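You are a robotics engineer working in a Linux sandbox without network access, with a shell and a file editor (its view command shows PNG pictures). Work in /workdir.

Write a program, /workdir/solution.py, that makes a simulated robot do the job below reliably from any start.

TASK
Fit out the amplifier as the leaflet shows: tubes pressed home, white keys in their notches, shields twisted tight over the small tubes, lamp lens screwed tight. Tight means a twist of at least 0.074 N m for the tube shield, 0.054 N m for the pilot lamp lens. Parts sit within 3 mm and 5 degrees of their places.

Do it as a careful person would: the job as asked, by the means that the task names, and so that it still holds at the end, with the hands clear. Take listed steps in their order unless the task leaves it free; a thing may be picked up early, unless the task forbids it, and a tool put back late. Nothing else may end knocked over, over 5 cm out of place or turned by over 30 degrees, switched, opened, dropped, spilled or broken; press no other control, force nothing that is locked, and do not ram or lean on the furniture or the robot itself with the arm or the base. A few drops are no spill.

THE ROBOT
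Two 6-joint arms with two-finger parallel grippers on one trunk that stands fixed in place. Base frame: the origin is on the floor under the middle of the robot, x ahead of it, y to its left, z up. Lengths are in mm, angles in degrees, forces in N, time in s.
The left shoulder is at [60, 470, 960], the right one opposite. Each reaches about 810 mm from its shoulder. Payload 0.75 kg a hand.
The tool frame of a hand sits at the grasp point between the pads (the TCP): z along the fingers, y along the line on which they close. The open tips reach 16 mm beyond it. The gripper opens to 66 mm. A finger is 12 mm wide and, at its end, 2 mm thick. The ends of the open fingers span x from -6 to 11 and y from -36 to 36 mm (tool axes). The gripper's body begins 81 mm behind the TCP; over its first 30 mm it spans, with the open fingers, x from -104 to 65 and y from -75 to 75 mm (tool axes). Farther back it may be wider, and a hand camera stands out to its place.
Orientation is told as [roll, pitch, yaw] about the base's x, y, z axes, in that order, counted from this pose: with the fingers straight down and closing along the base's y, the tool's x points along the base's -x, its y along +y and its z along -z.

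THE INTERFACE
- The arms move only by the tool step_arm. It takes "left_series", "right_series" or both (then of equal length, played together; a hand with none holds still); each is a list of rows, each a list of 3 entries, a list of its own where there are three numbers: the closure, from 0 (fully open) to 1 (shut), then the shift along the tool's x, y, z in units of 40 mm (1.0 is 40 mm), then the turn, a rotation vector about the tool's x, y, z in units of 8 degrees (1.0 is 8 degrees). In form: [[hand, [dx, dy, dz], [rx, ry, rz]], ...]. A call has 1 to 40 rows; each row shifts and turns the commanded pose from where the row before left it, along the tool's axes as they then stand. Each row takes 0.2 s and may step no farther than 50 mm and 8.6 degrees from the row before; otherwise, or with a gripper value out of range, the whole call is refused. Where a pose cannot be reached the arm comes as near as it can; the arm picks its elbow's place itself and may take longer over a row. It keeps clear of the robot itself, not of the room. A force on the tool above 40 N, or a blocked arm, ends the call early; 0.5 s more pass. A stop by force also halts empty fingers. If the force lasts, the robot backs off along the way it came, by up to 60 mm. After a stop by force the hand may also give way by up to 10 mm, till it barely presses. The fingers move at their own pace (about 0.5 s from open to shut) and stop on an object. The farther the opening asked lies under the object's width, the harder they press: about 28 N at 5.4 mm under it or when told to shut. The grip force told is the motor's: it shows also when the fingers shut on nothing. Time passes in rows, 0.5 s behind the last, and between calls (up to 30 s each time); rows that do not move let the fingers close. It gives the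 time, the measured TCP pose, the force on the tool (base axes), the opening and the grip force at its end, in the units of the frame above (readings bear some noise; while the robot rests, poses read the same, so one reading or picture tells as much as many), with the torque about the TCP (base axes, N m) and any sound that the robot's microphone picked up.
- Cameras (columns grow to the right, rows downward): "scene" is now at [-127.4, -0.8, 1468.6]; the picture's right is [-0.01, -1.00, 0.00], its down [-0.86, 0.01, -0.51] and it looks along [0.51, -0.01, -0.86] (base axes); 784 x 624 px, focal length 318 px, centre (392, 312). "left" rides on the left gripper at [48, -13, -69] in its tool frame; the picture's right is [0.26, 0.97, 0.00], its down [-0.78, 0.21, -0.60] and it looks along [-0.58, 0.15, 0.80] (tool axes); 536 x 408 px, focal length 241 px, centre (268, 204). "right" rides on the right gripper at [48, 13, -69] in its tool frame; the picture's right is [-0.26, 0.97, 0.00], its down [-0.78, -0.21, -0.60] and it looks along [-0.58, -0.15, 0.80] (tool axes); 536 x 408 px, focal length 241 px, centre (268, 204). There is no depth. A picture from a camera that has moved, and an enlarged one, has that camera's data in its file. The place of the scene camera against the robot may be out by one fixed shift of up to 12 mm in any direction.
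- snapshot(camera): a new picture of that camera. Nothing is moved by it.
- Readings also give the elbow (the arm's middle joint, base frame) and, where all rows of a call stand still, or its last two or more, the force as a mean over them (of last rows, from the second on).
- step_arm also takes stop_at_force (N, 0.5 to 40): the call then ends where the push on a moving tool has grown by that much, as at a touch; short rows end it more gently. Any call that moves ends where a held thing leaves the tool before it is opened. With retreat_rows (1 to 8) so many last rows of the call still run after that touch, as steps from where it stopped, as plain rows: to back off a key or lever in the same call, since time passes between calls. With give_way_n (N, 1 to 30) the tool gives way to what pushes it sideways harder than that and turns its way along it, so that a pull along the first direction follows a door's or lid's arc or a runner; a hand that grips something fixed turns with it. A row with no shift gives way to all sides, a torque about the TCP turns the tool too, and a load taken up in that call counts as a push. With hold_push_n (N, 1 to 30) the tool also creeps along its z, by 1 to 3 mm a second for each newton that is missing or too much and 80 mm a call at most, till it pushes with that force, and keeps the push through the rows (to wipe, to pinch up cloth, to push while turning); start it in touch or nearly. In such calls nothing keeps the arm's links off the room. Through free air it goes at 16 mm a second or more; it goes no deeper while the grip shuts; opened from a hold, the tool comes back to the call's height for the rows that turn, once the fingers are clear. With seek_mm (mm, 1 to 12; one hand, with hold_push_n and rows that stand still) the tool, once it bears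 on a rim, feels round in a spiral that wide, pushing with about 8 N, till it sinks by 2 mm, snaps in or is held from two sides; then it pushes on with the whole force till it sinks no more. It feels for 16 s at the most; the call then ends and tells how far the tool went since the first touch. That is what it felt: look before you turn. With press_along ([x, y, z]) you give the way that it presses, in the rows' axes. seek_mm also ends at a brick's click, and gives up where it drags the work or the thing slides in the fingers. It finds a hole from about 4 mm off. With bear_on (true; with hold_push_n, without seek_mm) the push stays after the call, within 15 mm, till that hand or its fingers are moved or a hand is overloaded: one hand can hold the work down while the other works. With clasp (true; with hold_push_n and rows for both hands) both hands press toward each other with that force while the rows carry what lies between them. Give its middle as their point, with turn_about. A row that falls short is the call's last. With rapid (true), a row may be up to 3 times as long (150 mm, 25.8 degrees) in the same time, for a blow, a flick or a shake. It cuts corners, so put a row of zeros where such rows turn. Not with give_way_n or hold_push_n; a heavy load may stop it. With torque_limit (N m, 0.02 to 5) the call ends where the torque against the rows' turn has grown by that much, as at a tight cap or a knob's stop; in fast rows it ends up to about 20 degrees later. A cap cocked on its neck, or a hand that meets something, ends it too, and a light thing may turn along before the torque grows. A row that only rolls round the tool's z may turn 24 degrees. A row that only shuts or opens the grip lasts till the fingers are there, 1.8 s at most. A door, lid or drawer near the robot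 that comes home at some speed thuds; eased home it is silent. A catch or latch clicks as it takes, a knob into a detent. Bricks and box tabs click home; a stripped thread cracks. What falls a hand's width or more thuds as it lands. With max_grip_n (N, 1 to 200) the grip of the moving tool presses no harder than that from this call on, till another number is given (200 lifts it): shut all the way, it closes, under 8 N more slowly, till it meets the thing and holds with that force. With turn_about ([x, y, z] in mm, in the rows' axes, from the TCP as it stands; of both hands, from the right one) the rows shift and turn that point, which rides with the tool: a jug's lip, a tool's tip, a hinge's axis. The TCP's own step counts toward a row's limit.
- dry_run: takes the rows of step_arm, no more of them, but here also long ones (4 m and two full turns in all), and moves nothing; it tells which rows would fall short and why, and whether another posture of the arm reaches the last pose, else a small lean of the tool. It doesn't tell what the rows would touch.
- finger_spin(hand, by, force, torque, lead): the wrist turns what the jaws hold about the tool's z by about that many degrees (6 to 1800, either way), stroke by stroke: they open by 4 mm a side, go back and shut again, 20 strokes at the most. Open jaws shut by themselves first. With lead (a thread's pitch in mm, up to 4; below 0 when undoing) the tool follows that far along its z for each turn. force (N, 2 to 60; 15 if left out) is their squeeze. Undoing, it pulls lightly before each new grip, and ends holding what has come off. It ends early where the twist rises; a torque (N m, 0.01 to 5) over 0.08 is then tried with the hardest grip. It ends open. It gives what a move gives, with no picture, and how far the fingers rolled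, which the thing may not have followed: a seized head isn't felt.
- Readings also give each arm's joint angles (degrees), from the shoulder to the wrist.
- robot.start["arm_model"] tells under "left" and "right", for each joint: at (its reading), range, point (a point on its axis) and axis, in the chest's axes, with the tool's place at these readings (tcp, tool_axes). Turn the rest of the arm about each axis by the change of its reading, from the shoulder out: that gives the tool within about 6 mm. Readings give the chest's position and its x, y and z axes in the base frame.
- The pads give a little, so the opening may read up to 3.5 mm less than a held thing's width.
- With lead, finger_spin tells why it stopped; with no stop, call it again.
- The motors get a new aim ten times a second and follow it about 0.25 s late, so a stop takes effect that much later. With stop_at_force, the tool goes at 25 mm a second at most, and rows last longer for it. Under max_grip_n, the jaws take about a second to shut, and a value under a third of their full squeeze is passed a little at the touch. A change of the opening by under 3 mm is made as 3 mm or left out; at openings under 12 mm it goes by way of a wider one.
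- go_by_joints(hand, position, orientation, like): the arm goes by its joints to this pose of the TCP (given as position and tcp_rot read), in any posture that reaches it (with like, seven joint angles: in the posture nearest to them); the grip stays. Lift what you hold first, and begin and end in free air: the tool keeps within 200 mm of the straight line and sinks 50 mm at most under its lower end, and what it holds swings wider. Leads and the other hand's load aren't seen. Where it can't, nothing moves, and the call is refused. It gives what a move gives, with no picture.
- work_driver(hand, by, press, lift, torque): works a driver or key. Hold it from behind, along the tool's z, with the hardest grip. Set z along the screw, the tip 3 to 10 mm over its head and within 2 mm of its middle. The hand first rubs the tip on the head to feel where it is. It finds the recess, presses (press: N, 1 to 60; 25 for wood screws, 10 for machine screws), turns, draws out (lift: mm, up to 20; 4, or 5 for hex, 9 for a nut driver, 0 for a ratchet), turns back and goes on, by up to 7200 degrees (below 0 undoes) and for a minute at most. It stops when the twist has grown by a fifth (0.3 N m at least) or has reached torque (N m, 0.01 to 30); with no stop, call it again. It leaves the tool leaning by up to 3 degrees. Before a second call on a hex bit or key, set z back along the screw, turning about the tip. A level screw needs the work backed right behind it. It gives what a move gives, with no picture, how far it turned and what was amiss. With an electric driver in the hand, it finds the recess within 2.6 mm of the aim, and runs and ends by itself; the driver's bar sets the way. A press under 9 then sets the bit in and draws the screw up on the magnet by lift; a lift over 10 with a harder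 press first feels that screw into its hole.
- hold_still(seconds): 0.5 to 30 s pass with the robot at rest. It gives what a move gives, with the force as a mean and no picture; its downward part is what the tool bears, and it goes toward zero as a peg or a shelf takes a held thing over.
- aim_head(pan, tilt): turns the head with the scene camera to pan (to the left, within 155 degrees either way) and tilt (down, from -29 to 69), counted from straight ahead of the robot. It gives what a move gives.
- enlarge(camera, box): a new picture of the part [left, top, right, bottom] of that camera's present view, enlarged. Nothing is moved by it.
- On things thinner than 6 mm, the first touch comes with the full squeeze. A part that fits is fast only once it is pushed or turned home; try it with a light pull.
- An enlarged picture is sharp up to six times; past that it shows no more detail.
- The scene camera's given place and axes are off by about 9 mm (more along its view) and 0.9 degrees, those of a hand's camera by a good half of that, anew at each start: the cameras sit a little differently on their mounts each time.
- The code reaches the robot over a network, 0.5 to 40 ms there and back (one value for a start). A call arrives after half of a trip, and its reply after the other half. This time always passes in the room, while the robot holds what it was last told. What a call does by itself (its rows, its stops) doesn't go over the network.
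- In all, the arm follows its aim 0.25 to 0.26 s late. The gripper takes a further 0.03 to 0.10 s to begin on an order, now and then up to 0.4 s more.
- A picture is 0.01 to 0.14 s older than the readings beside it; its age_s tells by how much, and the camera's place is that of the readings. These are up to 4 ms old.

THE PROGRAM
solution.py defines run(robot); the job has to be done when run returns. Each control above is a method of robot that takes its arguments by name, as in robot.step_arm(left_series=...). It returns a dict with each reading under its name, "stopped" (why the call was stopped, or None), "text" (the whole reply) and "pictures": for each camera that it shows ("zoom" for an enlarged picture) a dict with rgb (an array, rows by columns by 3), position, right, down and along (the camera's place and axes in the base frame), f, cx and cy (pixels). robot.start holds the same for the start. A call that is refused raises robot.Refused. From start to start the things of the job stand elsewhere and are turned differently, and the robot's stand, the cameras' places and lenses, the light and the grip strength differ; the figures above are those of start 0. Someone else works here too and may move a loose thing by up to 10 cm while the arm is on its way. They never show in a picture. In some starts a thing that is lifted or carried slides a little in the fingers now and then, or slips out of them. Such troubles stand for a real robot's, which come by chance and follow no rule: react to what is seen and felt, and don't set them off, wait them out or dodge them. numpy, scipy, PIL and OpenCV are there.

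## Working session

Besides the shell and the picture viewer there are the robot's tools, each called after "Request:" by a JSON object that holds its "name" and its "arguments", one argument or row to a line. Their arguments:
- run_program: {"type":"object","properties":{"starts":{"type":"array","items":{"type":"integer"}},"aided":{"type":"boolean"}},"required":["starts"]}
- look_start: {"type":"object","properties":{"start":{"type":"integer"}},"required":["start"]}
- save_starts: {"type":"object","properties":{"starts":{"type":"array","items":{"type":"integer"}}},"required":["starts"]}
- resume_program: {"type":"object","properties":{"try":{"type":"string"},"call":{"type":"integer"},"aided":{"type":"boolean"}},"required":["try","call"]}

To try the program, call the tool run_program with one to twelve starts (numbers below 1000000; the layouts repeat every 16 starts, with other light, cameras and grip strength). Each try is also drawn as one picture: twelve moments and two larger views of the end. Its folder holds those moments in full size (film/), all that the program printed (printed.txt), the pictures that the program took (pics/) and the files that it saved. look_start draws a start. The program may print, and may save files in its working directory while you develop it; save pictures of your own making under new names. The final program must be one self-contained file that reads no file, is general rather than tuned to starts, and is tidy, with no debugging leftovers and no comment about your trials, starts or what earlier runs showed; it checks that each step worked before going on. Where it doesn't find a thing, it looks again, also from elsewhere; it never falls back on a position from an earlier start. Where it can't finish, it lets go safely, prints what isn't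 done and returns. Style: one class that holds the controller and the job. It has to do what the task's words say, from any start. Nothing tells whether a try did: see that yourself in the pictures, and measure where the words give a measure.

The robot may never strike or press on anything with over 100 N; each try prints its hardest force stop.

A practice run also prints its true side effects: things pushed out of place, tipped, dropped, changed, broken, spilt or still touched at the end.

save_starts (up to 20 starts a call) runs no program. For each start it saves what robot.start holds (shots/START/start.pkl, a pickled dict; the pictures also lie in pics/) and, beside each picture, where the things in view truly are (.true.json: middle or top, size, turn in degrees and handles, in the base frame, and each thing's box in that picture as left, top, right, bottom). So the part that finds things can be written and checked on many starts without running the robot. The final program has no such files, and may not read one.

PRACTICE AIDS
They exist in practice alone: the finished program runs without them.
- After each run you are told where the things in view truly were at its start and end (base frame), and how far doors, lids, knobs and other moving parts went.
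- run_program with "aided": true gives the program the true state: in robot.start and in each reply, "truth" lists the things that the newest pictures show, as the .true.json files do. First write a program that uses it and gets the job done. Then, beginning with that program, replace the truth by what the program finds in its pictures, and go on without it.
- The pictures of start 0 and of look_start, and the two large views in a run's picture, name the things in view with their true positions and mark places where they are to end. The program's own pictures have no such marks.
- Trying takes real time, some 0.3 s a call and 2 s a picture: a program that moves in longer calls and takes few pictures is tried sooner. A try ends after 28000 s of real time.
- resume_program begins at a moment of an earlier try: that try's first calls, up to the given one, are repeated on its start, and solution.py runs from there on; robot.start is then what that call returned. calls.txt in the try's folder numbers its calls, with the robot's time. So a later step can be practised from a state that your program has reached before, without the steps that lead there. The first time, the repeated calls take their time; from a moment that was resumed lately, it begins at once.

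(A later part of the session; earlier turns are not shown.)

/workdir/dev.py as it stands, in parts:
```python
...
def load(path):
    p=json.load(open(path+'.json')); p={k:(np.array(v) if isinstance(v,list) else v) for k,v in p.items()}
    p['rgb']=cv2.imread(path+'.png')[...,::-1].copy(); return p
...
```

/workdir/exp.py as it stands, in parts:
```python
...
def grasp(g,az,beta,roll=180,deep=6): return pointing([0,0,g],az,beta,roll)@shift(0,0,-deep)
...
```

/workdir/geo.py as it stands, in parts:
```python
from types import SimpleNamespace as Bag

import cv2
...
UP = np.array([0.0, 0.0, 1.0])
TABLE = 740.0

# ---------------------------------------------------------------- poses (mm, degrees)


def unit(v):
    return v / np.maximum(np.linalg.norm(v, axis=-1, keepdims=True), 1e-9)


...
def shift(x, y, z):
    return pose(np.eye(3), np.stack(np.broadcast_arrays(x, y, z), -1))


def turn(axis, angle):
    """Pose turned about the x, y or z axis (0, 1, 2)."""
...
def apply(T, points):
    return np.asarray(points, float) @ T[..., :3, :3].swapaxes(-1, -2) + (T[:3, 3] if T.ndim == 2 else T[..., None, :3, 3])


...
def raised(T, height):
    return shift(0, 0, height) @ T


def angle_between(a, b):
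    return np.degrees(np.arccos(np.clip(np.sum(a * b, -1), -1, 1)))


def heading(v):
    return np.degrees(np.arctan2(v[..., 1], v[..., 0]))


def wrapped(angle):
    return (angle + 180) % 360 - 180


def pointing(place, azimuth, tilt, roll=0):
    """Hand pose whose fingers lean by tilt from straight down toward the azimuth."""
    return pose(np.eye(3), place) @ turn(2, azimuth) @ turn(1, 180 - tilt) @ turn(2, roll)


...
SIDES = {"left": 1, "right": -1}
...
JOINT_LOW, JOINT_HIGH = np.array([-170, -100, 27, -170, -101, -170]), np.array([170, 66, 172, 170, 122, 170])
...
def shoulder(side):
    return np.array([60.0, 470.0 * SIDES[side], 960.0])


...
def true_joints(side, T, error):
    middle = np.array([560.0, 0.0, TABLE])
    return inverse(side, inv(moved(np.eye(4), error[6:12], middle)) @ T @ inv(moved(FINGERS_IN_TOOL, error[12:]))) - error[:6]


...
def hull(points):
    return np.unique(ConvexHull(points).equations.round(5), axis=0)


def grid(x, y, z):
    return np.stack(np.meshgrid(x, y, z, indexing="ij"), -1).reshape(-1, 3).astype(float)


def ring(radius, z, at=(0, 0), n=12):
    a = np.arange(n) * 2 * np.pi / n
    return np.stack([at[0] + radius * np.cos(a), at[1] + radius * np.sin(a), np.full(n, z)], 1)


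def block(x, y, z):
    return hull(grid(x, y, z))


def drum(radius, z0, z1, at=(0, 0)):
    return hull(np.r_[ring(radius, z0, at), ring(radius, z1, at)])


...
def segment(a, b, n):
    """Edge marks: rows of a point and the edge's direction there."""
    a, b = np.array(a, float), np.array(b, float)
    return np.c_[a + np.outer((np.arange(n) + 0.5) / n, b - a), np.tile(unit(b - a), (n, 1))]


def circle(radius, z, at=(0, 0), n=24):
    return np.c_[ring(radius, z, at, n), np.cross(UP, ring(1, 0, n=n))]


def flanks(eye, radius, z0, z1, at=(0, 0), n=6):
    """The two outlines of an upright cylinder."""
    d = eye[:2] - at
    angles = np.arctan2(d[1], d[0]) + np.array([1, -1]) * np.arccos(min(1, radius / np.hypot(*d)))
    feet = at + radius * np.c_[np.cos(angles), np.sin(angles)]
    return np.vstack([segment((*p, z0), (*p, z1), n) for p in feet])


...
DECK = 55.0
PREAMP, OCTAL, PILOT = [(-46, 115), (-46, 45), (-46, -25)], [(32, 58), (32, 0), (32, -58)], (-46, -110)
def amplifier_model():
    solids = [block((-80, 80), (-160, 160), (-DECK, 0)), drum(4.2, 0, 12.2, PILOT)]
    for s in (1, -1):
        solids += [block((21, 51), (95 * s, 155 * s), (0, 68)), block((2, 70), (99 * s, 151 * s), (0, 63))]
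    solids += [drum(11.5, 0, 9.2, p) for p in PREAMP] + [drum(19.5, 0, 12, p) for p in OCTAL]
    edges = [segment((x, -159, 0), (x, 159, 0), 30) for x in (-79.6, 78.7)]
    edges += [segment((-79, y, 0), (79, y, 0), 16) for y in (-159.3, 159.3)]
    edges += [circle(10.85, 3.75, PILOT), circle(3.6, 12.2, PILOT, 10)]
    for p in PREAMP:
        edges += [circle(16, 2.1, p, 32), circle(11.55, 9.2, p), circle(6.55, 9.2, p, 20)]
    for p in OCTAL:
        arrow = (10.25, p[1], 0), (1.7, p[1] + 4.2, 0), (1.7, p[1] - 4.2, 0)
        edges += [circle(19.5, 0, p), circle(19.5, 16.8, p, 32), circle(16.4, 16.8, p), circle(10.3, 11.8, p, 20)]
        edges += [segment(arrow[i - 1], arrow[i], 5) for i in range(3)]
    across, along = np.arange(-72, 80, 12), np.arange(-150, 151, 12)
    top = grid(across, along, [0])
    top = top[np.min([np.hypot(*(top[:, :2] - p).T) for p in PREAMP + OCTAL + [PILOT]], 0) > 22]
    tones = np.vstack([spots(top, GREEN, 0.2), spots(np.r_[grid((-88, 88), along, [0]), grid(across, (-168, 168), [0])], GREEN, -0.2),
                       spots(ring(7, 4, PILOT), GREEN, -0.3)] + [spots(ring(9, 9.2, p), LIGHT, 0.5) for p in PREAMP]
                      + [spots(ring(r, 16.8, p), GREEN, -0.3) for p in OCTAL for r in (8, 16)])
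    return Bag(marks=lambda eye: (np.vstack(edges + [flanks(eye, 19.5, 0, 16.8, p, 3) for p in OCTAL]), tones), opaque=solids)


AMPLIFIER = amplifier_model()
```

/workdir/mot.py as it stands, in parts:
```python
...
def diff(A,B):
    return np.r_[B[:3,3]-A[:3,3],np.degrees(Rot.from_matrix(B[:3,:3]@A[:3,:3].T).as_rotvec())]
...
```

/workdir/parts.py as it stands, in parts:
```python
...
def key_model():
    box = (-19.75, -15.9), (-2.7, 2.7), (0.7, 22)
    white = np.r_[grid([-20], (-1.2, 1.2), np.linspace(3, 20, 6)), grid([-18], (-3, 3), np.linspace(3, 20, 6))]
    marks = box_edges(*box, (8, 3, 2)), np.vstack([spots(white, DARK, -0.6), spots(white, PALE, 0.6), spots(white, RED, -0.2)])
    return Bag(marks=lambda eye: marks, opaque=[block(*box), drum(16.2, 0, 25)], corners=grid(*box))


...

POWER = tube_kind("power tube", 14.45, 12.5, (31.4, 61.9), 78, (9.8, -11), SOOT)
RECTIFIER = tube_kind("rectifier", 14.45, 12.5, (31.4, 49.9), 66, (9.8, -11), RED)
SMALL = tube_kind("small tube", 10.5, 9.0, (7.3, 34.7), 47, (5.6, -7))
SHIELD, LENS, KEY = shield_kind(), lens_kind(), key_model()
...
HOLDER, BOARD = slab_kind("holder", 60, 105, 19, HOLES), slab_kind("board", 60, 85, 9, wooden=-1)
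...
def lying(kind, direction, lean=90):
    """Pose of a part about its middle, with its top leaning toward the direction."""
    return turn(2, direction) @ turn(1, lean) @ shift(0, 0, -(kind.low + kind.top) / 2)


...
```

```bash
cd /workdir && cat solution.py sv.py gt.py tsv2.py && ls shots runs tmp | head -120 && cat start0/pics/000_scene.json | head -c 1500
```

```text
import sys
sys.path.insert(0,'/workdir')
from exp import *
def run(robot):
    c=Exp(robot); G,S=restore(c,'a'); out=[]
    for side,T in (('left',pointing([500,40,930],-30,45,180)),('right',pointing([560,-100,930],20,55,0))):
        A=c.arms[side]; A.closure=0.3; c.swing(A,c.joints(A)); c.goto(A,T)
        for i in range(45):
            goal=moved(T,np.r_[rng.normal(size=3)*[1,1,3],0,0,0]); q=c.joints(A)
            target=nearest(true_joints(side,goal,A.error),q); sag,fr=play(side,target)
            aim=target+sag+fr*np.sign(target-q)*rng.uniform(.6,1.2,6)
            c.send(A,[aim,aim]); q1=c.joints(A); raw=np.delete(c.now[side+'_joint angles'],2)
            if i%3==0: c.call('hold_still',seconds=2)
            out.append((side,q,aim,q1,c.joints(A),sag,fr,raw))
        c.park(A)
    pickle.dump(out,open('fine.pkl','wb'))
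from geo import *
import pickle, glob
np.set_printoptions(precision=2,suppress=True,linewidth=200,threshold=60)
STARTS=[s for s in range(16,32) if s!=30]
def stitch(tiles):
    cx=max(t['cx'] for t in tiles); cy=max(t['cy'] for t in tiles)
    W=int(round(max(cx-t['cx']+t['rgb'].shape[1] for t in tiles))); H=int(round(max(cy-t['cy']+t['rgb'].shape[0] for t in tiles)))
    im=np.zeros((H,W,3),np.uint8)
    for t in tiles:
        u=int(round(cx-t['cx'])); v=int(round(cy-t['cy'])); h,w=t['rgb'].shape[:2]; im[v:v+h,u:u+w]=t['rgb'][:H-v,:W-u]
    return dict(tiles[0],rgb=im,cx=cx,cy=cy)
def survey(s):
    d=pickle.load(open(glob.glob(f'/workdir/runs/01[01]_start{s}/log.pkl')[0],'rb'))
    return d[0][1],stitch([x[1] for x in d if x[0]=='tile'][:4]),d[0][3]
from tsv import *
def prep(s):
    _,p,th=survey(s); v=make_view(p,camera_pose(**p)); A,found=pickle.load(open(f'tmp/base{s%16}.pkl','rb'))[1:]
    v.eye=pickle.load(open(f'tmp/base{s%16}.pkl','rb'))[0]
    slabs=[Bag(kind=k,T=T) for k,T in zip((HOLDER,BOARD),found)]
    v.blocked=placed(A,AMPLIFIER.opaque)+placed(slabs[0].T,HOLDER.solids)
    return v,A,slabs,th
def base(s):
    _,p,th=survey(s); v=make_view(p,camera_pose(**p)); A=find_amplifier(v)
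    c=[t for t in th if 'chassis' in t['name']][0]; At=shift(*c['centre'][:2],TABLE+DECK)@turn(2,c['yaw']+90)@shift(6,0,0); M=At@inv(A)
    v.eye=M@v.eye; v.blocked=placed(At,AMPLIFIER.opaque)
    fs=[find_slab(v,k) for k in (HOLDER,BOARD)]
    pickle.dump((v.eye,At,[f.T for f in fs]),open(f'tmp/base{s%16}.pkl','wb'))
    v,A,slabs,th=prep(s); out=[]; txt=f'{s%16} slabs {fs[0].match:.2f} {fs[1].match:.2f}: '
    im=(255*(v.rgb[...,::-1]/255.)**.8).astype(np.uint8).copy(); crops=[]
    for t in th:
        k=NAMES.get(t['name'])
        if k is None or k in(HOLDER,BOARD): continue
        att=lying(k,np.arange(0,360,6),t['tilt']); c=np.array(t['centre'])
        fs=[fit([v],k,T,steps(T,(1.5,1.5,1),3),middle(k,T),(1,2,2,3),60,3) for T in scan(v,k,att,c+grid(np.arange(-4,5,2),np.arange(-4,5,2),[0]),1,4,30)]
        ms=[merit(v,k,f.T) for f in fs]; T=fs[int(np.argmax(ms))].T; out.append((k.name,T)); txt+=f'{k.name[:2]}{max(ms):.0f} '
        u=pixels(v,c).astype(int); x0,y0=np.clip(u-65,0,v.size-130); cr=cv2.resize(im[y0:y0+130,x0:x0+130],None,fx=1.2,fy=1.2)
        for w in pixels(v,apply(T,visible_marks(v,k,T)[0][::2,:3])): cv2.circle(cr,tuple(np.round((w-[x0,y0]+.5)*1.2-.5).astype(int).tolist()),1,(0,255,0),-1)
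        crops.append(cr)
    pickle.dump(out,open(f'tmp/gt{s%16}.pkl','wb'))
    return txt,np.hstack(crops+[crops[0]*0]*(10-len(crops)))
if __name__=='__main__':
    from multiprocessing import Pool
    cv2.setNumThreads(1)
    with Pool(2) as P: R=P.map(base,STARTS)
    print('\n'.join(r[0] for r in R)); cv2.imwrite('tmp/m.png',np.vstack([r[1] for r in R[:8]])); cv2.imwrite('tmp/m2.png',np.vstack([r[1] for r in R[8:]]))
from gt import *
def do(s):
    v,A,slabs,th=prep(s); t0=time.time()
    parts=find_parts(v,[POWER]*2+[RECTIFIER]+[SMALL]*3+[SHIELD]*3+[LENS],slabs,A[0,3]+130)
    out=f'{s%16} t={time.time()-t0:.0f} '; im=(255*(v.rgb[...,::-1]/255.)**.8).astype(np.uint8).copy(); crops=[]; good=0
    for q in parts:
        m=middle(q.kind,q.T); ts=[t for t in th if NAMES.get(t['name']) is q.kind]
        t=min(ts,key=lambda t:np.linalg.norm(m-t['centre'])); e=np.linalg.norm(m-t['centre']); de=angle_between(q.T[:3,2],UP)-t['tilt']
        out+=f"{q.kind.name[:2]}{q.merit:.0f}"+(f':{e:.0f}!! ' if e>12 else ' ')+(f'(tilt{de:.0f}) ' if abs(de)>20 else ''); good+=e<=12
        u=pixels(v,m).astype(int); x0,y0=np.clip(u-65,0,v.size-130); cr=cv2.resize(im[y0:y0+130,x0:x0+130],None,fx=1.2,fy=1.2)
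        for w in pixels(v,apply(q.T,visible_marks(v,q.kind,q.T)[0][::2,:3])): cv2.circle(cr,tuple(np.round((w-[x0,y0]+.5)*1.2-.5).astype(int).tolist()),1,COL[q.kind.name],-1)
        crops.append(cr)
    pickle.dump((A,[(q.kind.name,q.T) for q in slabs+parts]),open(f'tmp/sv{s%16}.pkl','wb'))
    return f'{good} '+out,np.hstack(crops+[crops[0]*0]*(10-len(crops)))
if __name__=='__main__':
    from multiprocessing import Pool
    cv2.setNumThreads(1)
    with Pool(2) as P: R=P.map(do,[16+int(a) for a in sys.argv[1:]] or STARTS,1)
    print('\n'.join(r[0] for r in R)); cv2.imwrite('tmp/m.png',np.vstack([r[1] for r in R[:8]]))
    if R[8:]: cv2.imwrite('tmp/m2.png',np.vstack([r[1] for r in R[8:]]))
runs:
002_start0
003_start0
004_start0
005_start0
006_start0
007_start0
008_start0
008_start1
008_start2
008_start8
009_start3
009_start4
009_start5
010_start16
010_start17
010_start18
010_start19
010_start20
010_start21
010_start22
010_start23
011_start24
011_start25
011_start26
011_start27
011_start28
011_start29
011_start30
011_start31
012_start28
013_start17
013_start28
014_start28
015_start28
016_start28
017_start28
018_start28
019_start28
020_start28
021_start28
022_start28

shots:
0
1
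10
11
12
13
14
15
2
3
4
5
6
7
8
9

tmp:
all0.png
all1.png
armerr.pkl
base0.pkl
base1.pkl
base10.pkl
base11.pkl
base12.pkl
base13.pkl
base15.pkl
base2.pkl
base3.pkl
base4.pkl
base5.pkl
base6.pkl
base7.pkl
base8.pkl
base9.pkl
cal28.pkl
dim.pkl
dim2.pkl
dim3.pkl
fdim.pkl
fits.pkl
gt0.pkl
gt1.pkl
gt10.pkl
gt11.pkl
gt12.pkl
gt13.pkl
gt15.pkl
gt2.pkl
gt3.pkl
gt4.pkl
gt5.pkl
gt6.pkl
gt7.pkl
gt8.pkl
gt9.pkl
lay0.png
lay1.png
lay2.png
lay3.png
m.png
m2.png
st17.png
state_a.pkl
sv0.pkl
sv0.png
sv1.pkl
sv1.png
sv10.pkl
sv11.pkl
sv12.pkl
sv13.pkl
sv13.png
sv15.pkl
sv2.pkl
{"position": [-127.4, -0.8, 1468.6], "right": [-0.0119, -0.9999, 0.0], "down": [-0.863, 0.0102, -0.5051], "along": [0.5051, -0.006, -0.863], "f": 317.8, "cx": 392.0, "cy": 312.0, "age_s": 0.026}
```

View /workdir/start0/pics/000_scene.png

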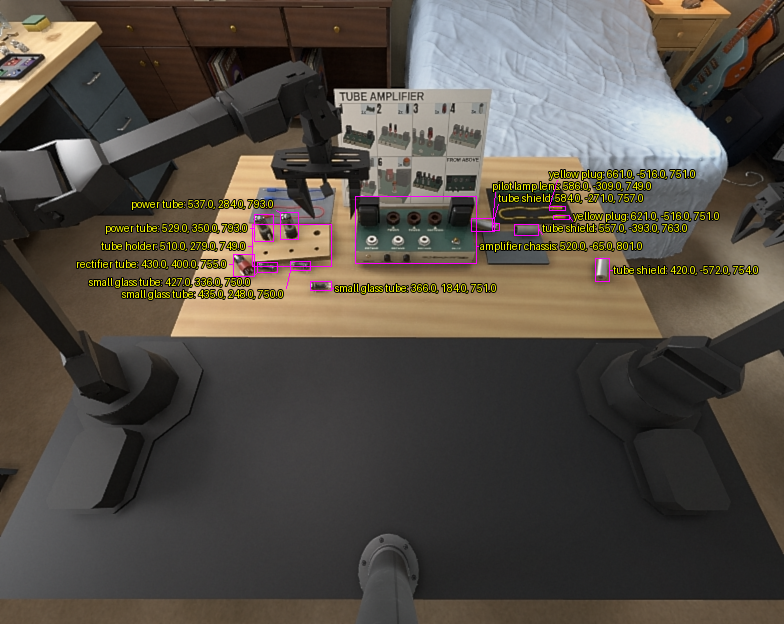

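```bash
cd /workdir && cat > tmp/plan_view.py <<'E'
import sys; sys.path.insert(0,'/workdir')
from parts import *
import pickle
K={k.name:k for k in (POWER,RECTIFIER,SMALL,SHIELD,LENS,HOLDER,BOARD)}
ims=[]
for l in range(16):
    if l==14: continue
    eye,A,sl=pickle.load(open(f'/workdir/tmp/base{l}.pkl','rb')); gt=pickle.load(open(f'/workdir/tmp/gt{l}.pkl','rb'))
    im=np.full((200,520,3),255,np.uint8)
    px=lambda p:np.c_[(650-p[:,1])*.4,(780-p[:,0])*.4].astype(np.int32)
    def poly(p,c,t=1): cv2.polylines(im,[cv2.convexHull(px(p))],True,c,t) if t>0 else cv2.fillConvexPoly(im,cv2.convexHull(px(p)),c)
    poly(apply(A,grid((-80,80),(-160,160),[0])),(0,120,0))
    for p in PREAMP+OCTAL+[PILOT]: poly(apply(A,ring(12,0,p)),(0,120,0))
    for k,T in zip((HOLDER,BOARD),sl): poly(apply(T,k.pieces[0]),(0,100,200))
    for n,T in gt:
        poly(apply(T,np.vstack(K[n].pieces)),{'power tube':(0,0,0),'rectifier':(0,0,255),'small tube':(255,0,0),'shield':(150,150,150),'lens':(0,160,255)}[n],-1)
        if T[2,2]<.8: cv2.circle(im,tuple(px(T[None,:3,3])[0].tolist()),2,(255,0,255),-1)
    for s in (1,-1): cv2.circle(im,tuple(px(shoulder('left' if s>0 else 'right')[None])[0].tolist()),int(590*.4),(220,220,220),1)
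    cv2.putText(im,str(l),(5,20),0,.6,(0,0,0),1); cv2.rectangle(im,(0,0),(519,199),(0,0,0),1)
    ims.append(im)
cv2.imwrite('/workdir/tmp/m.png',np.vstack([np.hstack(ims[i:i+3]) for i in range(0,15,3)]))
E
python tmp/plan_view.py
```

```text
(no output)
```

View /workdir/tmp/m.png

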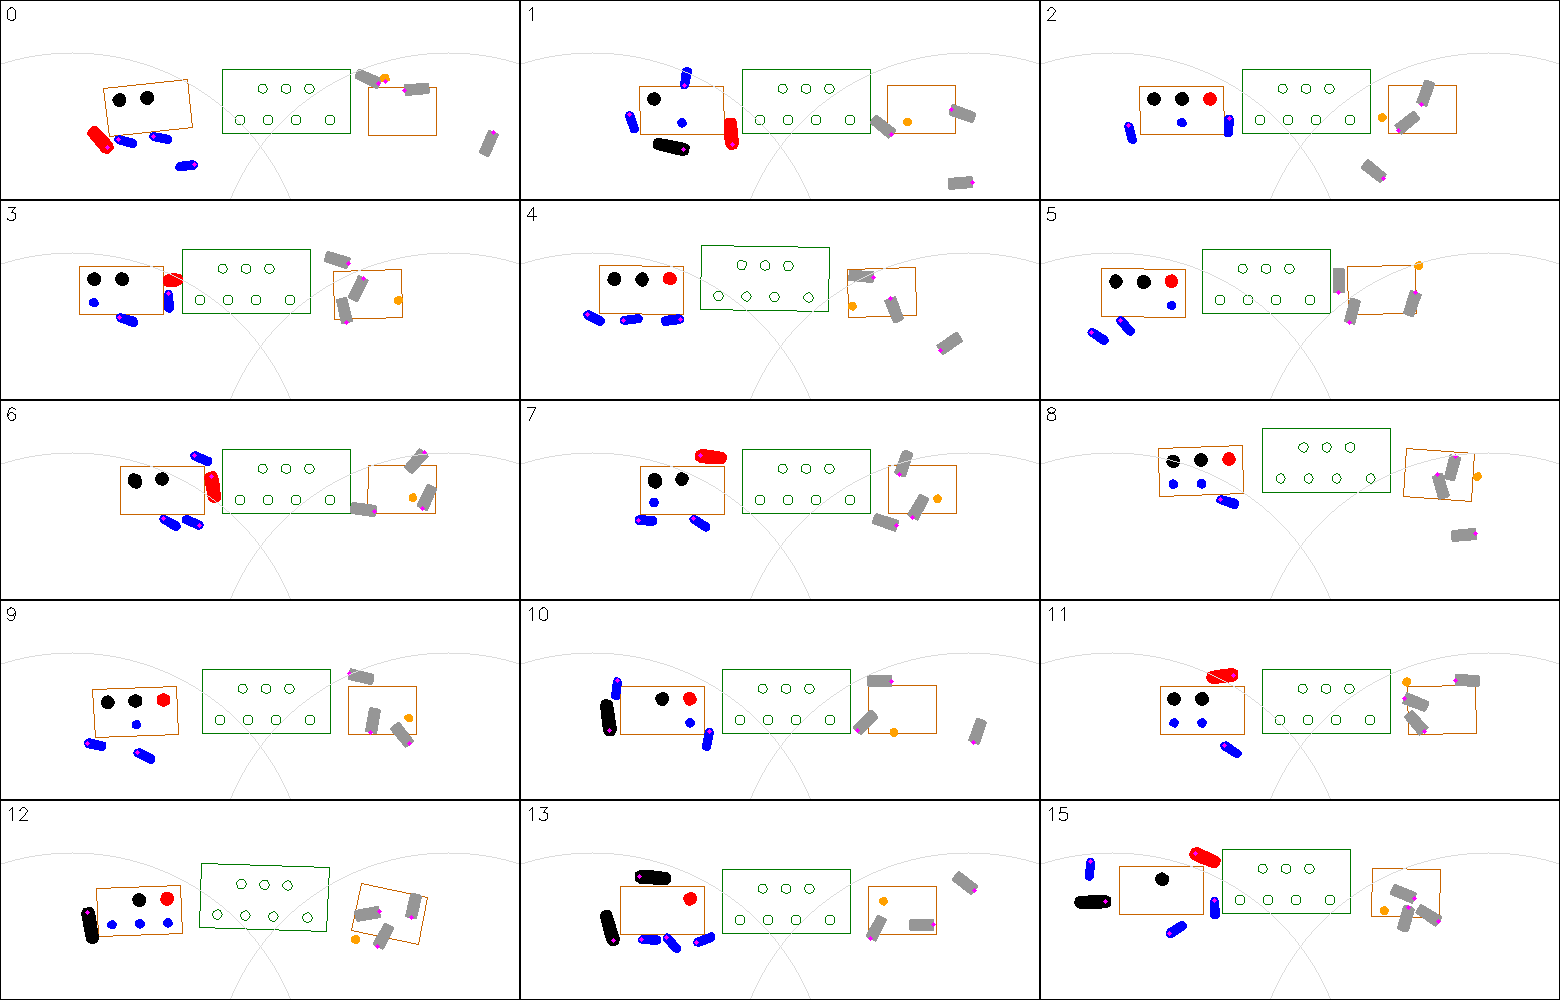

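```bash
cd /workdir && python - <<'E'
import re
s=open('geo.py').read()
old=s[s.index('    solids = [block((-80, 80), (-160, 160), (-DECK, 0)), drum'):s.index('    edges = [segment((x, -159, 0)')]
new='''    pieces = [grid((-80, 80), (-160, 160), (-DECK, 0)), drum(4.2, 0, 12.2, PILOT)]
    for s in (1, -1):
        pieces += [grid((21, 51), (95 * s, 155 * s), (0, 68)), grid((2, 70), (99 * s, 151 * s), (0, 63))]
    pieces += [drum(11.5, 0, 9.2, p) for p in PREAMP] + [drum(19.5, 0, 12, p) for p in OCTAL]
    knobs, leaflet = grid((-94, -80), (-150, 150), (-DECK, -8)), grid((105, 220), (-260, 260), (-DECK, 225))
    rims = [drum(20, 0, 17, p) for p in OCTAL] + [drum(11, 0, 4, PILOT)]
'''
s=s.replace(old,new)
s=s.replace('''    return Bag(marks=lambda eye: (np.vstack(edges + [flanks(eye, 19.5, 0, 16.8, p, 3) for p in OCTAL]), tones), opaque=solids)''',
'''    return Bag(name="amplifier", marks=lambda eye: (np.vstack(edges + [flanks(eye, 19.5, 0, 16.8, p, 3) for p in OCTAL]), tones),
               opaque=[hull(p) for p in pieces], solids=[hull(p) for p in pieces], pieces=pieces + rims + [knobs, leaflet])''')
s=s.replace('''    return hull(np.r_[ring(radius, z0, at), ring(radius, z1, at)])''','''    return np.r_[ring(radius, z0, at), ring(radius, z1, at)]''')
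s=s.replace('''def grid(x, y, z):
    return np.stack(np.meshgrid(x, y, z, indexing="ij"), -1).reshape(-1, 3).astype(float)''','''def grid(*axes):
    return np.stack(np.meshgrid(*axes, indexing="ij"), -1).reshape(-1, len(axes)).astype(float)''')
open('geo.py','w').write(s)
s=open('parts.py').read()
s=s.replace('drum(16.2, 0, 25)]','hull(drum(16.2, 0, 25))]')
open('parts.py','w').write(s)
E
cat > plan.py <<'E'
from parts import *

# ---------------------------------------------------------------- room for the hand

MARGINS = (0, 1, 2, 3, 5, 8, 12)
CROWDING = np.array([np.inf, 40, 16, 8, 4, 1.5, 0.5, 0])  # cost by the number of margins that are kept
MAP_CORNER, MAP_SIZE = np.array([100, -800]), np.array([800, 1600])
HOVER = 70.0


def terrain(things):
    """For each margin, the height that a point must keep over every square millimetre of the table."""
    heights = np.full(MAP_SIZE, TABLE, np.float32)
    for points in (apply(thing.T, piece) for thing in things for piece in thing.kind.pieces):
        solid = hull(points)
        low, high = (np.clip(v[:2] - MAP_CORNER, 0, MAP_SIZE - 1).astype(int) for v in (points.min(0), points.max(0) + 1))
        cells = grid(*map(np.arange, low, high + 1)).astype(int)
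        up = np.where(np.abs(solid[:, 2]) < 1e-4, 1e-4, solid[:, 2])
        z = -((cells + MAP_CORNER + 0.5) @ solid[:, :2].T + solid[:, 3]) / up
        top, bottom = z[:, up > 0].min(1), z[:, up < 0].max(1)
        np.maximum.at(heights, tuple(cells[top >= bottom].T), top[top >= bottom])
    maps = []
    for margin, more in zip(MARGINS, np.diff(MARGINS, prepend=0)):
        heights = cv2.dilate(heights, cv2.getStructuringElement(cv2.MORPH_ELLIPSE, (2 * int(more) + 1,) * 2))
        maps.append(heights + 0.5 + margin / 4)
    return maps


def room(maps, poses, points):
    """How many of the margins the points keep at each pose; they keep them all the way up from there, too."""
    kept = np.zeros(len(poses), int)
    for first in range(0, len(poses), 500):
        at = apply(poses[first:first + 500], points)
        cells = np.clip(at[..., :2] - MAP_CORNER, 0, MAP_SIZE - 1).astype(int) @ [MAP_SIZE[1], 1]
        free = np.arange(len(at))
        for heights in maps:
            free = free[(at[free, :, 2] > heights.ravel()[cells[free]]).all(1)]
            kept[first + free] += 1
    return kept


def crust(*spans):
    """Points on the faces of a box, with an allowance."""
    axes = [np.linspace(a - 5, b + 5, int((b - a + 10) / 19) + 2) for a, b in spans]
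    points = grid(*axes)
    return points[((points == points.min(0)) | (points == points.max(0))).any(1)]


BODY = np.vstack([crust((-25, 25), (-75, 75), (-108, -81)), crust((-45, 12), (-30, 30), (-150, -100)),
                  crust((38, 60), (-23, 23), (-98, -76)), crust((-104, -70), (-30, 30), (-140, -102)),
                  crust((-122, -115), (-30, 30), (-130, -120))] + [ring(45, z) for z in np.arange(-245, -150, 18)])


def hand_points(width):
    z = np.array([16, 13, 9, 4, -2, -9, -16, -24, -33, -42, -51, -61, -71, -81])
    back, front, inner, outer = (np.interp(-z, (-16, 24, 50, 81), v) for v in
                                 ((-5.5, -18, -28, -38), (5.5, 13, 19, 25), (0, 3.5, 5, 5), (2.2, 19, 29, 29)))
    finger = np.vstack([np.c_[x, y + width / 2, z] for x in (back, (back + front) / 2, front) for y in (inner, outer)])
    return np.vstack([finger, finger * [1, -1, 1], BODY])


def strain(q):
    """Cost of a posture: it grows toward the joints' limits and toward a straight wrist."""
    spare, bend = np.minimum(q - JOINT_LOW, JOINT_HIGH - q).min(-1), np.abs(q[..., 4])
    return np.where((spare > 2) & (bend > 10), np.interp(spare, (2, 6, 14), (8, 2, 0)) + np.interp(bend, (10, 20, 35), (8, 2, 0)), np.inf)


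def reach_costs(arm, poses, rise=HOVER):
    """Cost of coming straight down to each pose, for both postures of the wrist."""
    low, high = (true_joints(arm.side, T, arm.error) for T in (poses, raised(poses, rise)))
    return np.where(np.abs(high - low).max(-1) < 50, np.maximum(strain(low), strain(high) / 2), np.inf)


def pose_costs(arm, maps, poses, width, usable=True):
    costs = np.where(usable, reach_costs(arm, poses).min(0), np.inf)
    usable = np.isfinite(costs)
    costs[usable] += CROWDING[room(maps, poses[usable], hand_points(width))]
    return costs


# ---------------------------------------------------------------- grasps

AZIMUTHS = np.arange(0, 360, 10)
REGRASP = 12.0


def grasp_table(heights, depths):
    """Hand poses in a part's frame, by shape of grasp and azimuth, and the cost of each shape; the best values come first."""
    index = grid(range(len(heights)), range(len(depths)), range(0, 101, 10), (0, 180))
    height, depth = np.take(heights, index[:, 0].astype(int)), np.take(depths, index[:, 1].astype(int))
    tilt, roll = index[:, 2:].T
    poses = pointing(np.outer(height, UP)[:, None], AZIMUTHS, tilt[:, None], roll[:, None]) @ shift(0, 0, -depth[:, None])
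    blind = (roll == 0) * np.interp(tilt, (10, 60), (0, 6))
    return poses, (index[:, 0] + 2 * index[:, 1] + np.interp(tilt, (50, 70, 100), (0, 1, 5)) + blind)[:, None]


for _kind, _heights, _depths in ((POWER, (52, 42, 61, 33), (6, 12)), (RECTIFIER, (44, 35, 51), (6, 12)),
                                 (SMALL, (29, 20, 35, 9), (9, 12.5)), (SHIELD, (42, 51, 30, 18, 8), (7, 12)),
                                 (LENS, (7, 9), (11.5, 13))):
    _kind.grasps, _kind.grasp_costs = grasp_table(_heights, _depths)


def upright(T):
    return T[2, 2] > 0.8


def opening(kind, slack):
    return 2 * kind.radius + slack


def plan_transfer(arms, maps, part, seat, spot):
    """The best next move of a part: onto its seat, or else to the spot, where it is set down for a better grasp."""
    kind, count = part.kind, len(AZIMUTHS)
    under = 0 if upright(part.T) else heading(-part.T[2, :3])
    G = turn(2, under) @ kind.grasps
    above = np.abs(wrapped(AZIMUTHS)) <= (180 if upright(part.T) else 40)
    skew = 0 if upright(part.T) else np.abs(wrapped(AZIMUTHS)) / 10
    standing = shift(*spot, TABLE - kind.low)
    beds = shift(*spot, TABLE + kind.girth) @ lying(kind, np.arange(0, 360, 30))
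    level = kind.grasps[:, 0]
    tables = []
    for arm in arms:
        takes = np.array([pose_costs(arm, maps, part.T @ G, opening(kind, slack), above) + extra for slack, extra in SLACKS])
        tables.append(Bag(arm=arm, take=takes.min(0) + kind.grasp_costs + skew, slack=takes.argmin(0),
                          put=pose_costs(arm, maps, seat @ G, opening(kind, 8)),
                          stand=pose_costs(arm, maps, standing @ G, opening(kind, 14)),
                          lay=pose_costs(arm, maps, beds[:, None] @ level, opening(kind, 14))))
    turned = (np.arange(count) + np.arange(count)[:, None]) % count  # [spin, azimuth]
    if kind.keyed:
        from_standing = np.min([(t.stand[:, turned] + (t.put + kind.grasp_costs)[:, None]).min((0, 2)) for t in tables], 0)
        from_standing = np.minimum(from_standing, from_standing.min() + REGRASP)
    else:
        from_standing = np.full(count, min((t.stand.min(1) + (t.put + kind.grasp_costs).min(1)).min() for t in tables))
    from_lying = np.min([(t.lay + np.minimum((t.stand + kind.grasp_costs).min(1) + REGRASP + from_standing.min(),
                                             np.inf if kind.keyed else (t.put + kind.grasp_costs).min(1))).min(1) for t in tables], 0)
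    moves = []

    def offer(table, costs, goals, final):
        shape, goal, azimuth = np.unravel_index(np.argmin(costs), costs.shape)
        moves.append(Bag(cost=costs.min(), arm=table.arm, grasp=G[shape, azimuth], goal=goals[goal], final=final,
                         slack=SLACKS[table.slack[shape, azimuth]][0], first=table.take[shape, azimuth]))

    spins = turn(2, AZIMUTHS)
    for t in tables:
        take = t.take[:, None]
        if not kind.keyed:
            offer(t, take + t.put[:, turned], seat @ spins, True)
        elif part.key_seen:
            offer(t, take + t.put[:, None], [seat], True)
        offer(t, take + t.stand[:, turned] + REGRASP + from_standing[:, None], standing @ spins, False)
        if not upright(part.T):
            offer(t, take + (t.lay.T + REGRASP + from_lying)[..., None] + 4 * skew, beds @ turn(2, -under), False)
    return min(moves, key=lambda move: move.cost)


SLACKS = ((14, 0), (9, 2), (5, 6))
E
cat > tplan.py <<'E'
from plan import *
import pickle, time, sys
np.set_printoptions(precision=0,suppress=True,linewidth=200)
K={k.name:k for k in (POWER,RECTIFIER,SMALL,SHIELD,LENS,HOLDER,BOARD)}
def seats(A):
    return [(POWER,A@shift(*p,11.8)) for p in OCTAL[:2]]+[(RECTIFIER,A@shift(*OCTAL[2],11.8))]+[(SMALL,A@shift(*p,9.2)) for p in PREAMP]+[(SHIELD,A@shift(*p,2.1)) for p in PREAMP]+[(LENS,A@shift(*PILOT,3.75))]
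def load(l):
    eye,A,sl=pickle.load(open(f'/workdir/tmp/base{l}.pkl','rb')); gt=pickle.load(open(f'/workdir/tmp/gt{l}.pkl','rb'))
    parts=[Bag(kind=K[n],T=T,key_seen=upright(T)) for n,T in gt]
    for p in parts:
        low=min(apply(p.T,q)[:,2].min() for q in p.kind.pieces)
        if low<TABLE: p.T=raised(p.T,TABLE-low)
    return A,[Bag(kind=AMPLIFIER,T=A)]+[Bag(kind=k,T=T) for k,T in zip((HOLDER,BOARD),sl)],parts
def do(l):
    A,fixed,parts=load(l); arms=[Bag(side=s,error=np.zeros(18)) for s in SIDES]; out=f'{l:2d} '; t0=time.time(); n=0
    for kind,seat in seats(A):
        cand=[p for p in parts if p.kind is kind]
        if not cand: continue
        spot=(min(A[0,3]-190,370),0)
        ms=[plan_transfer(arms,terrain(fixed+[q for q in parts if q is not p]),p,seat,spot) for p in cand]; n+=len(ms)
        i=int(np.argmin([m.cost for m in ms])); p,m=cand[i],ms[i]; out+=kind.name[:2]+('|' if upright(p.T) else '-')
        for k in range(4):
            if not np.isfinite(m.cost): out+='XXX'; break
            b=angle_between(m.grasp[:3,2],-UP); up=m.grasp[2,0]>0
            out+=f"{m.arm.side[0]}{b:.0f}{'^' if up else 'v'}"+(f"({m.first:.0f},{m.cost:.0f})" if m.cost>22 or m.first>10 else '')+('' if m.final else 'S' if upright(m.goal) else 'L')
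            p.T=m.goal; p.key_seen=upright(p.T)
            if m.final: break
            m=plan_transfer(arms,terrain(fixed+[q for q in parts if q is not p]),p,seat,spot); n+=1
        parts.remove(p); p.T=seat; fixed.append(p); out+=' '
    return out+f' {(time.time()-t0)/n:.1f}s'
if __name__=='__main__':
    from multiprocessing import Pool
    cv2.setNumThreads(1)
    with Pool(2) as P: print('\n'.join(P.map(do,[int(a) for a in sys.argv[1:]] or [l for l in range(16) if l!=14],1)))
E
OMP_NUM_THREADS=1 OPENBLAS_NUM_THREADS=1 python tplan.py 2>&1 | tail -20
```

```text
    return list(map(*args))
  File "/workdir/tplan.py", line 29, in do
    parts.remove(p); p.T=seat; fixed.append(p); out+=' '
    ~~~~~~~~~~~~^^^
ValueError: The truth value of an array with more than one element is ambiguous. Use a.any() or a.all()
"""

The above exception was the direct cause of the following exception:

Traceback (most recent call last):
  File "/workdir/tplan.py", line 34, in <module>
    with Pool(2) as P: print('\n'.join(P.map(do,[int(a) for a in sys.argv[1:]] or [l for l in range(16) if l!=14],1)))
                                       ~~~~~^^^^^^^^^^^^^^^^^^^^^^^^^^^^^^^^^^^^^^^^^^^^^^^^^^^^^^^^^^^^^^^^^^^^^^^^
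ValueError: The truth value of an array with more than one element is ambiguous. Use a.any() or a.all()
```

```bash
cd /workdir && python - <<'E'
s=open('geo.py').read()
s=s.replace('from types import SimpleNamespace as Bag\n','from types import SimpleNamespace\n')
s=s.replace('''TABLE = 740.0
''','''TABLE = 740.0


class Bag(SimpleNamespace):
    """A record that equals only itself."""
    __eq__, __ne__, __hash__ = object.__eq__, object.__ne__, object.__hash__

''')
open('geo.py','w').write(s)
E
export OMP_NUM_THREADS=1 OPENBLAS_NUM_THREADS=1; time python tplan.py 2>&1 | tail -20
```

```text
 0 po|l0vSr40^ po|l0vSr30^ re-l50^Sr60^ sm-l40^ sm-l40^(11,11) sm-l50^(11,12) sh-r50^ sh-r40^ sh-XXX le-XXX  0.7s
 1 po|l50^ po-l60^Sr30^ re-XXX sm|l10v sm-l80v(22,23) sm-l100^(13,27)Lr40^ sh-r50^ sh-r40^ sh-r90^(9,24)Lr50^ le|r0v  0.7s
 2 po|l30^ po|l0vSr50^ re|l60^ sm|l0v sm-l30^ sm-XXX sh-r50^ sh-r80^ sh-r90v le|r0v  0.7s
 3 po|l40^ po|l50^ re|l60^ sm|l0v sm-l40^(16,16) sm-XXX sh-r50^Sl0^ sh-r80^ sh-r100^(16,38)Ll40^ le|r20^  0.7s
 4 po|l50^ po|l50^ re|l10vSr50^ sm-l50^ sm-l70^(34,34) sm-XXX sh-r40^Sl10v sh-r70^ sh-r90v(14,17) le|r20^  0.6s
 5 po|l30^ po|l30^ re|l10vSl60^ sm|l0v sm-l40^ sm-l40^ sh-r30^Sl0^ sh-r100^Ll40^ sh-r100^(34,56)Ll40^ le|r30^  0.7s
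 6 po|l50^ po|l10vSr40^ re-XXX sm-l70^ sm-l60^(16,19) sm-XXX sh-r50^ sh-r70^ sh-r90v(13,16) le|r0v  0.6s
 7 po|l50^ po|l10vSr40^ re-XXX sm|l20^ sm-l50^ sm-l80v(37,41) sh-r70^ sh-r70^ sh-r100^(15,38)Ll60^ le|r10v  0.6s
 8 po|l60^ po|l10vSr50^ re|l30^Sr50^ sm|l50^ sm|l50^ sm-l70^(10,28)Lr40^ sh-r50^ sh-r70^ sh-r30^ le|r10^  0.6s
 9 po|l30^ po|l0vSr50^ re|l60^ sm-l30^ sm|l20^ sm-l50^(13,13) sh-r70^ sh-r40^ sh-r60^ le|r10v  0.8s
10 po|l40^ po-l70v(11,23)Sr50^ re|l0vSr60^ sm|l0v sm-l40^ sm-XXX sh-r50^ sh-r70^ sh-XXX le|r0v  0.7s
11 po|l0vSr40^ po|l0vSr30^ re-l50^(54,67)Sr20^ sm|l10v sm|l30^ sm-l50^ sh-r40^ sh-r50^ sh-r90v le|r30^  0.8s
12 po|l30^ po-l60v(37,49)Sr40^ re|l60^ sm|l0v sm|l20^ sm|l30^ sh-r60^ sh-r70^ sh-r70^ le|r0v  0.8s
13 po-l60^Sl40^ po-l100^(35,64)Lr40^Sr50^ re|l0vSr60^ sm-l40^ sm-l80v(23,23) sm-XXX sh-r50^ sh-r70^ sh-r70^ le|r0v  0.7s
15 po-l50^Sl40^ po|l10vSl50^ re-l100v(65,106)Lr50^Sr50^ sm-l70^ sm-l60^ sm-l40^(28,28) sh-r50^Sl0^ sh-r70^ sh-r80^ le|r20^  0.7s
real	1m43.713s
user	3m9.121s
sys	0m8.841s
```

```bash
cd /workdir && ls runs/015_start28 runs/010_start16 && grep -m8 -n "enlarge\|aim_head" runs/010_start16/calls.txt | cut -c1-200; sed -n '150,180p' runs/015_start28/calls.txt | cut -c1-170; tail -12 runs/015_start28/printed.txt | cut -c1-260
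```

```text
runs/010_start16:
calls.txt
film
film.png
log.pkl
pics
printed.txt
solution.py

runs/015_start28:
calls.txt
film
film.png
pics
printed.txt
shots.pkl
solution.py
3:3 6.4 s aim_head
6:6 7.5 s enlarge
7:7 7.6 s enlarge
8:8 7.7 s enlarge
9:9 7.7 s enlarge
10:10 7.8 s enlarge
14:14 11.5 s enlarge
18:18 14.1 s enlarge
150 145.0 s enlarge
151 145.1 s snapshot
152 146.2 s step_arm
153 146.2 s snapshot
154 147.4 s step_arm
155 147.4 s snapshot
156 148.5 s step_arm
157 148.5 s snapshot
158 149.7 s step_arm
159 149.7 s snapshot
160 150.6 s step_arm
161 150.6 s snapshot
162 151.6 s step_arm
163 151.6 s snapshot
164 152.5 s step_arm
165 152.5 s snapshot
166 153.4 s step_arm
167 153.5 s snapshot
168 154.4 s step_arm
169 154.4 s snapshot
170 155.3 s step_arm
171 155.4 s snapshot
172 156.3 s step_arm
173 156.3 s snapshot
174 157.6 s step_arm
175 157.7 s enlarge
176 158.8 s step_arm
177 160.3 s step_arm
178 162.1 s step_arm
179 162.1 s snapshot
180 162.1 s enlarge
z8 part [ 0.89  1.58  8.95 -0.12 -0.1  -0.02] F [ 1.2 -3.1 -0.9] M [ 0.02 -0.03  0.08] w 19.5 gf 32.9 | true [-0.2  1.6 29.8] (-111.0, 0) heard: snapheard: snap
z5 part [-0.49  2.19  6.38 -0.03 -0.07 -0.32] F [0.9 0.5 0.9] M [-0.03 -0.05 -0.02] w 19.5 gf 33.3 | true [-1.2  1.6 26.8] (-111.0, 0) heard: snapheard: snap
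z2 part [ 0.29  1.63  5.4  -0.2  -0.15  0.05] F [ 1.9 -2.3 -0.1] M [ 0.02 -0.04  0.05] w 19.5 gf 33.3 | true [-0.2  1.6 25.8] (-111.0, 0) heard: snapheard: snap
z0 part [-0.17  0.76  3.3  -0.46  0.   -0.02] F [ 2.5 -0.4 -0.2] M [-0.13 -0.09 -0.02] w 19.5 gf 33.4 | true [-1.2  0.6 23.8] (-111.0, 1) heard: snapheard: snap
F4 part [-1.19  1.82  1.84 -0.15  0.38 -0.03] F [ 4.9 -8.  -1.6] M [-0.18 -0.06 -0.09] w 19.5 gf 33.0 | true [-1.2  1.6 21.8] (-111.0, 3) heard: snapheard: snap
F8 part [-1.36  1.91  0.87 -0.3   0.02 -0.12] F [ 3.8 -9.2  7. ] M [-0.12 -0.1   0.1 ] w 19.5 gf 32.5 | true [-2.2  1.6 20.8] (-111.0, 5) heard: snapheard: snap
F12 part [-0.99  1.43  0.27 -0.22 -0.11 -0.06] F [-4.8  4.  14.3] M [-0.12  0.04 -0.18] w 19.5 gf 32.9 | true [-2.2  0.6 20.8] (-111.0, 5) heard: snapheard: snap
F16 part [ 0.01  0.75 -0.41 -0.09 -0.07 -0.19] F [ 1.2 -1.7 14.6] M [-0.05 -0.15 -0.1 ] w 19.5 gf 33.2 | true [-1.2  0.6 19.8] (-111.0, 1) heard: snapheard: snapheard: snap
F20 part [-0.21  1.08 -0.35 -0.25  0.12 -0.37] F [ 11.6 -16.9   7.5] M [ 0.02 -0.05 -0.11] w 19.5 gf 33.3 | true [-1.2  0.6 19.8] (-111.0, 1) heard: snapheard: snapheard: snap
F25 part [ 0.05  0.88 -0.31 -0.64 -0.05 -0.16] F [  9.8 -11.9  21.6] M [-0.17  0.01 -0.02] w 19.5 gf 32.8 | true [-1.2  0.6 19.8] (-111.0, 1) heard: snapheard: snapheard: snap
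F30 part [-0.02  1.12 -0.35 -0.35  0.12 -0.17] F [ 5.9 -2.5 24.8] M [-0.13 -0.21 -0.22] w 19.5 gf 33.1 | true [-1.2  0.6 19.8] (-111.0, 1) heard: snapheard: snapheard: snap
left part [-38.23  16.28  97.8   -0.63   0.27   0.12] F [ 1.  -2.5 -1.2] M [-0.02  0.04 -0.03] w 40.5 gf 0.0 | true [-0.2 -0.4 19.8] (-111.0, 0) heard: snapheard: snapheard: snap
```

```bash
cd /workdir && cat runs/015_start28/solution.py | cut -c1-240; grep -n "box" runs/010_start16/solution.py | cut -c1-220 | head -5; cat tsv.py | head -12 | cut -c1-200
```

```text
import sys
sys.path.insert(0,'/workdir')
from exp import *
def run(robot):
    c=Exp(robot); c.begin(); L=c.arms['left']
    for p,k,off in (([472,230,759],0,0),([470,300,759],1,1.5),([468,370,759],2,2.5)):
        P=shift(*p); G=c.pick(L,P,grasp(30,0,45+5*k),40)
        c.glide(L,raised(P@G,20),pace=10); c.glide(L,raised(P@G,130)); c.look(L); c.look(L,(c.hand(L)@inv(G))[:3,3]+UP*20,2)
        S=c.amplifier@shift(*PREAMP[k],9.2)@turn(2,-15-3*k)
        c.goto(L,raised(S@G,80)); c.glide(L,raised(S@G,11)); c.sight(L,c.look(L)); c.glide(L,raised(S@G,11))
        c.look(L,S[:3,3]+UP*20,2); c.show('hover',L,G,'small',S)
        A=shift(0,off,0)@S
        for z in (8,5,2,0):
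            c.glide(L,raised(A@G,z)); c.show(f'z{z}',L,G,'small',S)
        for F in (4,8,12,16,20,25,30):
            z=gap(S@G,c.hand(L))[2]
            c.follow(L,[raised(A@G,z-1)],wrench=np.array([0,0,-F,0,0,0.]),relax=False); c.show(f'F{F}',L,G,'small',S)
        if k==0: print(c.now['text'][:0],list(c.now.keys()))
        c.glide(L,c.hand(L)); c.look(L,S[:3,3]+UP*20,2); c.leave(L,40); c.show('left',L,G,'small',S); c.look(L,S[:3,3]+UP*20,2)
    c.save()
19:            keep('tile',robot.enlarge(camera='scene',box=[int(u),int(v),int(u+w),int(v+h)]))
from sv import *
from parts import *
import time,sys
NAMES={'power tube':POWER,'rectifier tube':RECTIFIER,'small glass tube':SMALL,'tube shield':SHIELD,'pilot lamp lens':LENS,'tube holder':HOLDER,'shield board':BOARD}
def draw(v,model,T,im,col,k=1):
    E,S=visible_marks(v,model,T)
    for u in pixels(v,apply(T,E[:,:3])): cv2.circle(im,(int(round((u[0]+.5)*k-.5)),int(round((u[1]+.5)*k-.5))),1,col,-1)
COL={'power tube':(255,0,0),'rectifier':(0,255,255),'small tube':(0,255,0),'shield':(0,0,255),'lens':(255,0,255),'holder':(255,255,0),'board':(255,255,0)}
def do(s):
    _,p,th=survey(s); t0=time.time()
    v=make_view(p,camera_pose(**p)); A=find_amplifier(v); t1=time.time()
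    c=[t for t in th if 'chassis' in t['name']][0]; At=shift(*c['centre'][:2],TABLE+DECK)@turn(2,c['yaw']+90)@shift(6,0,0); M=At@inv(A)
```

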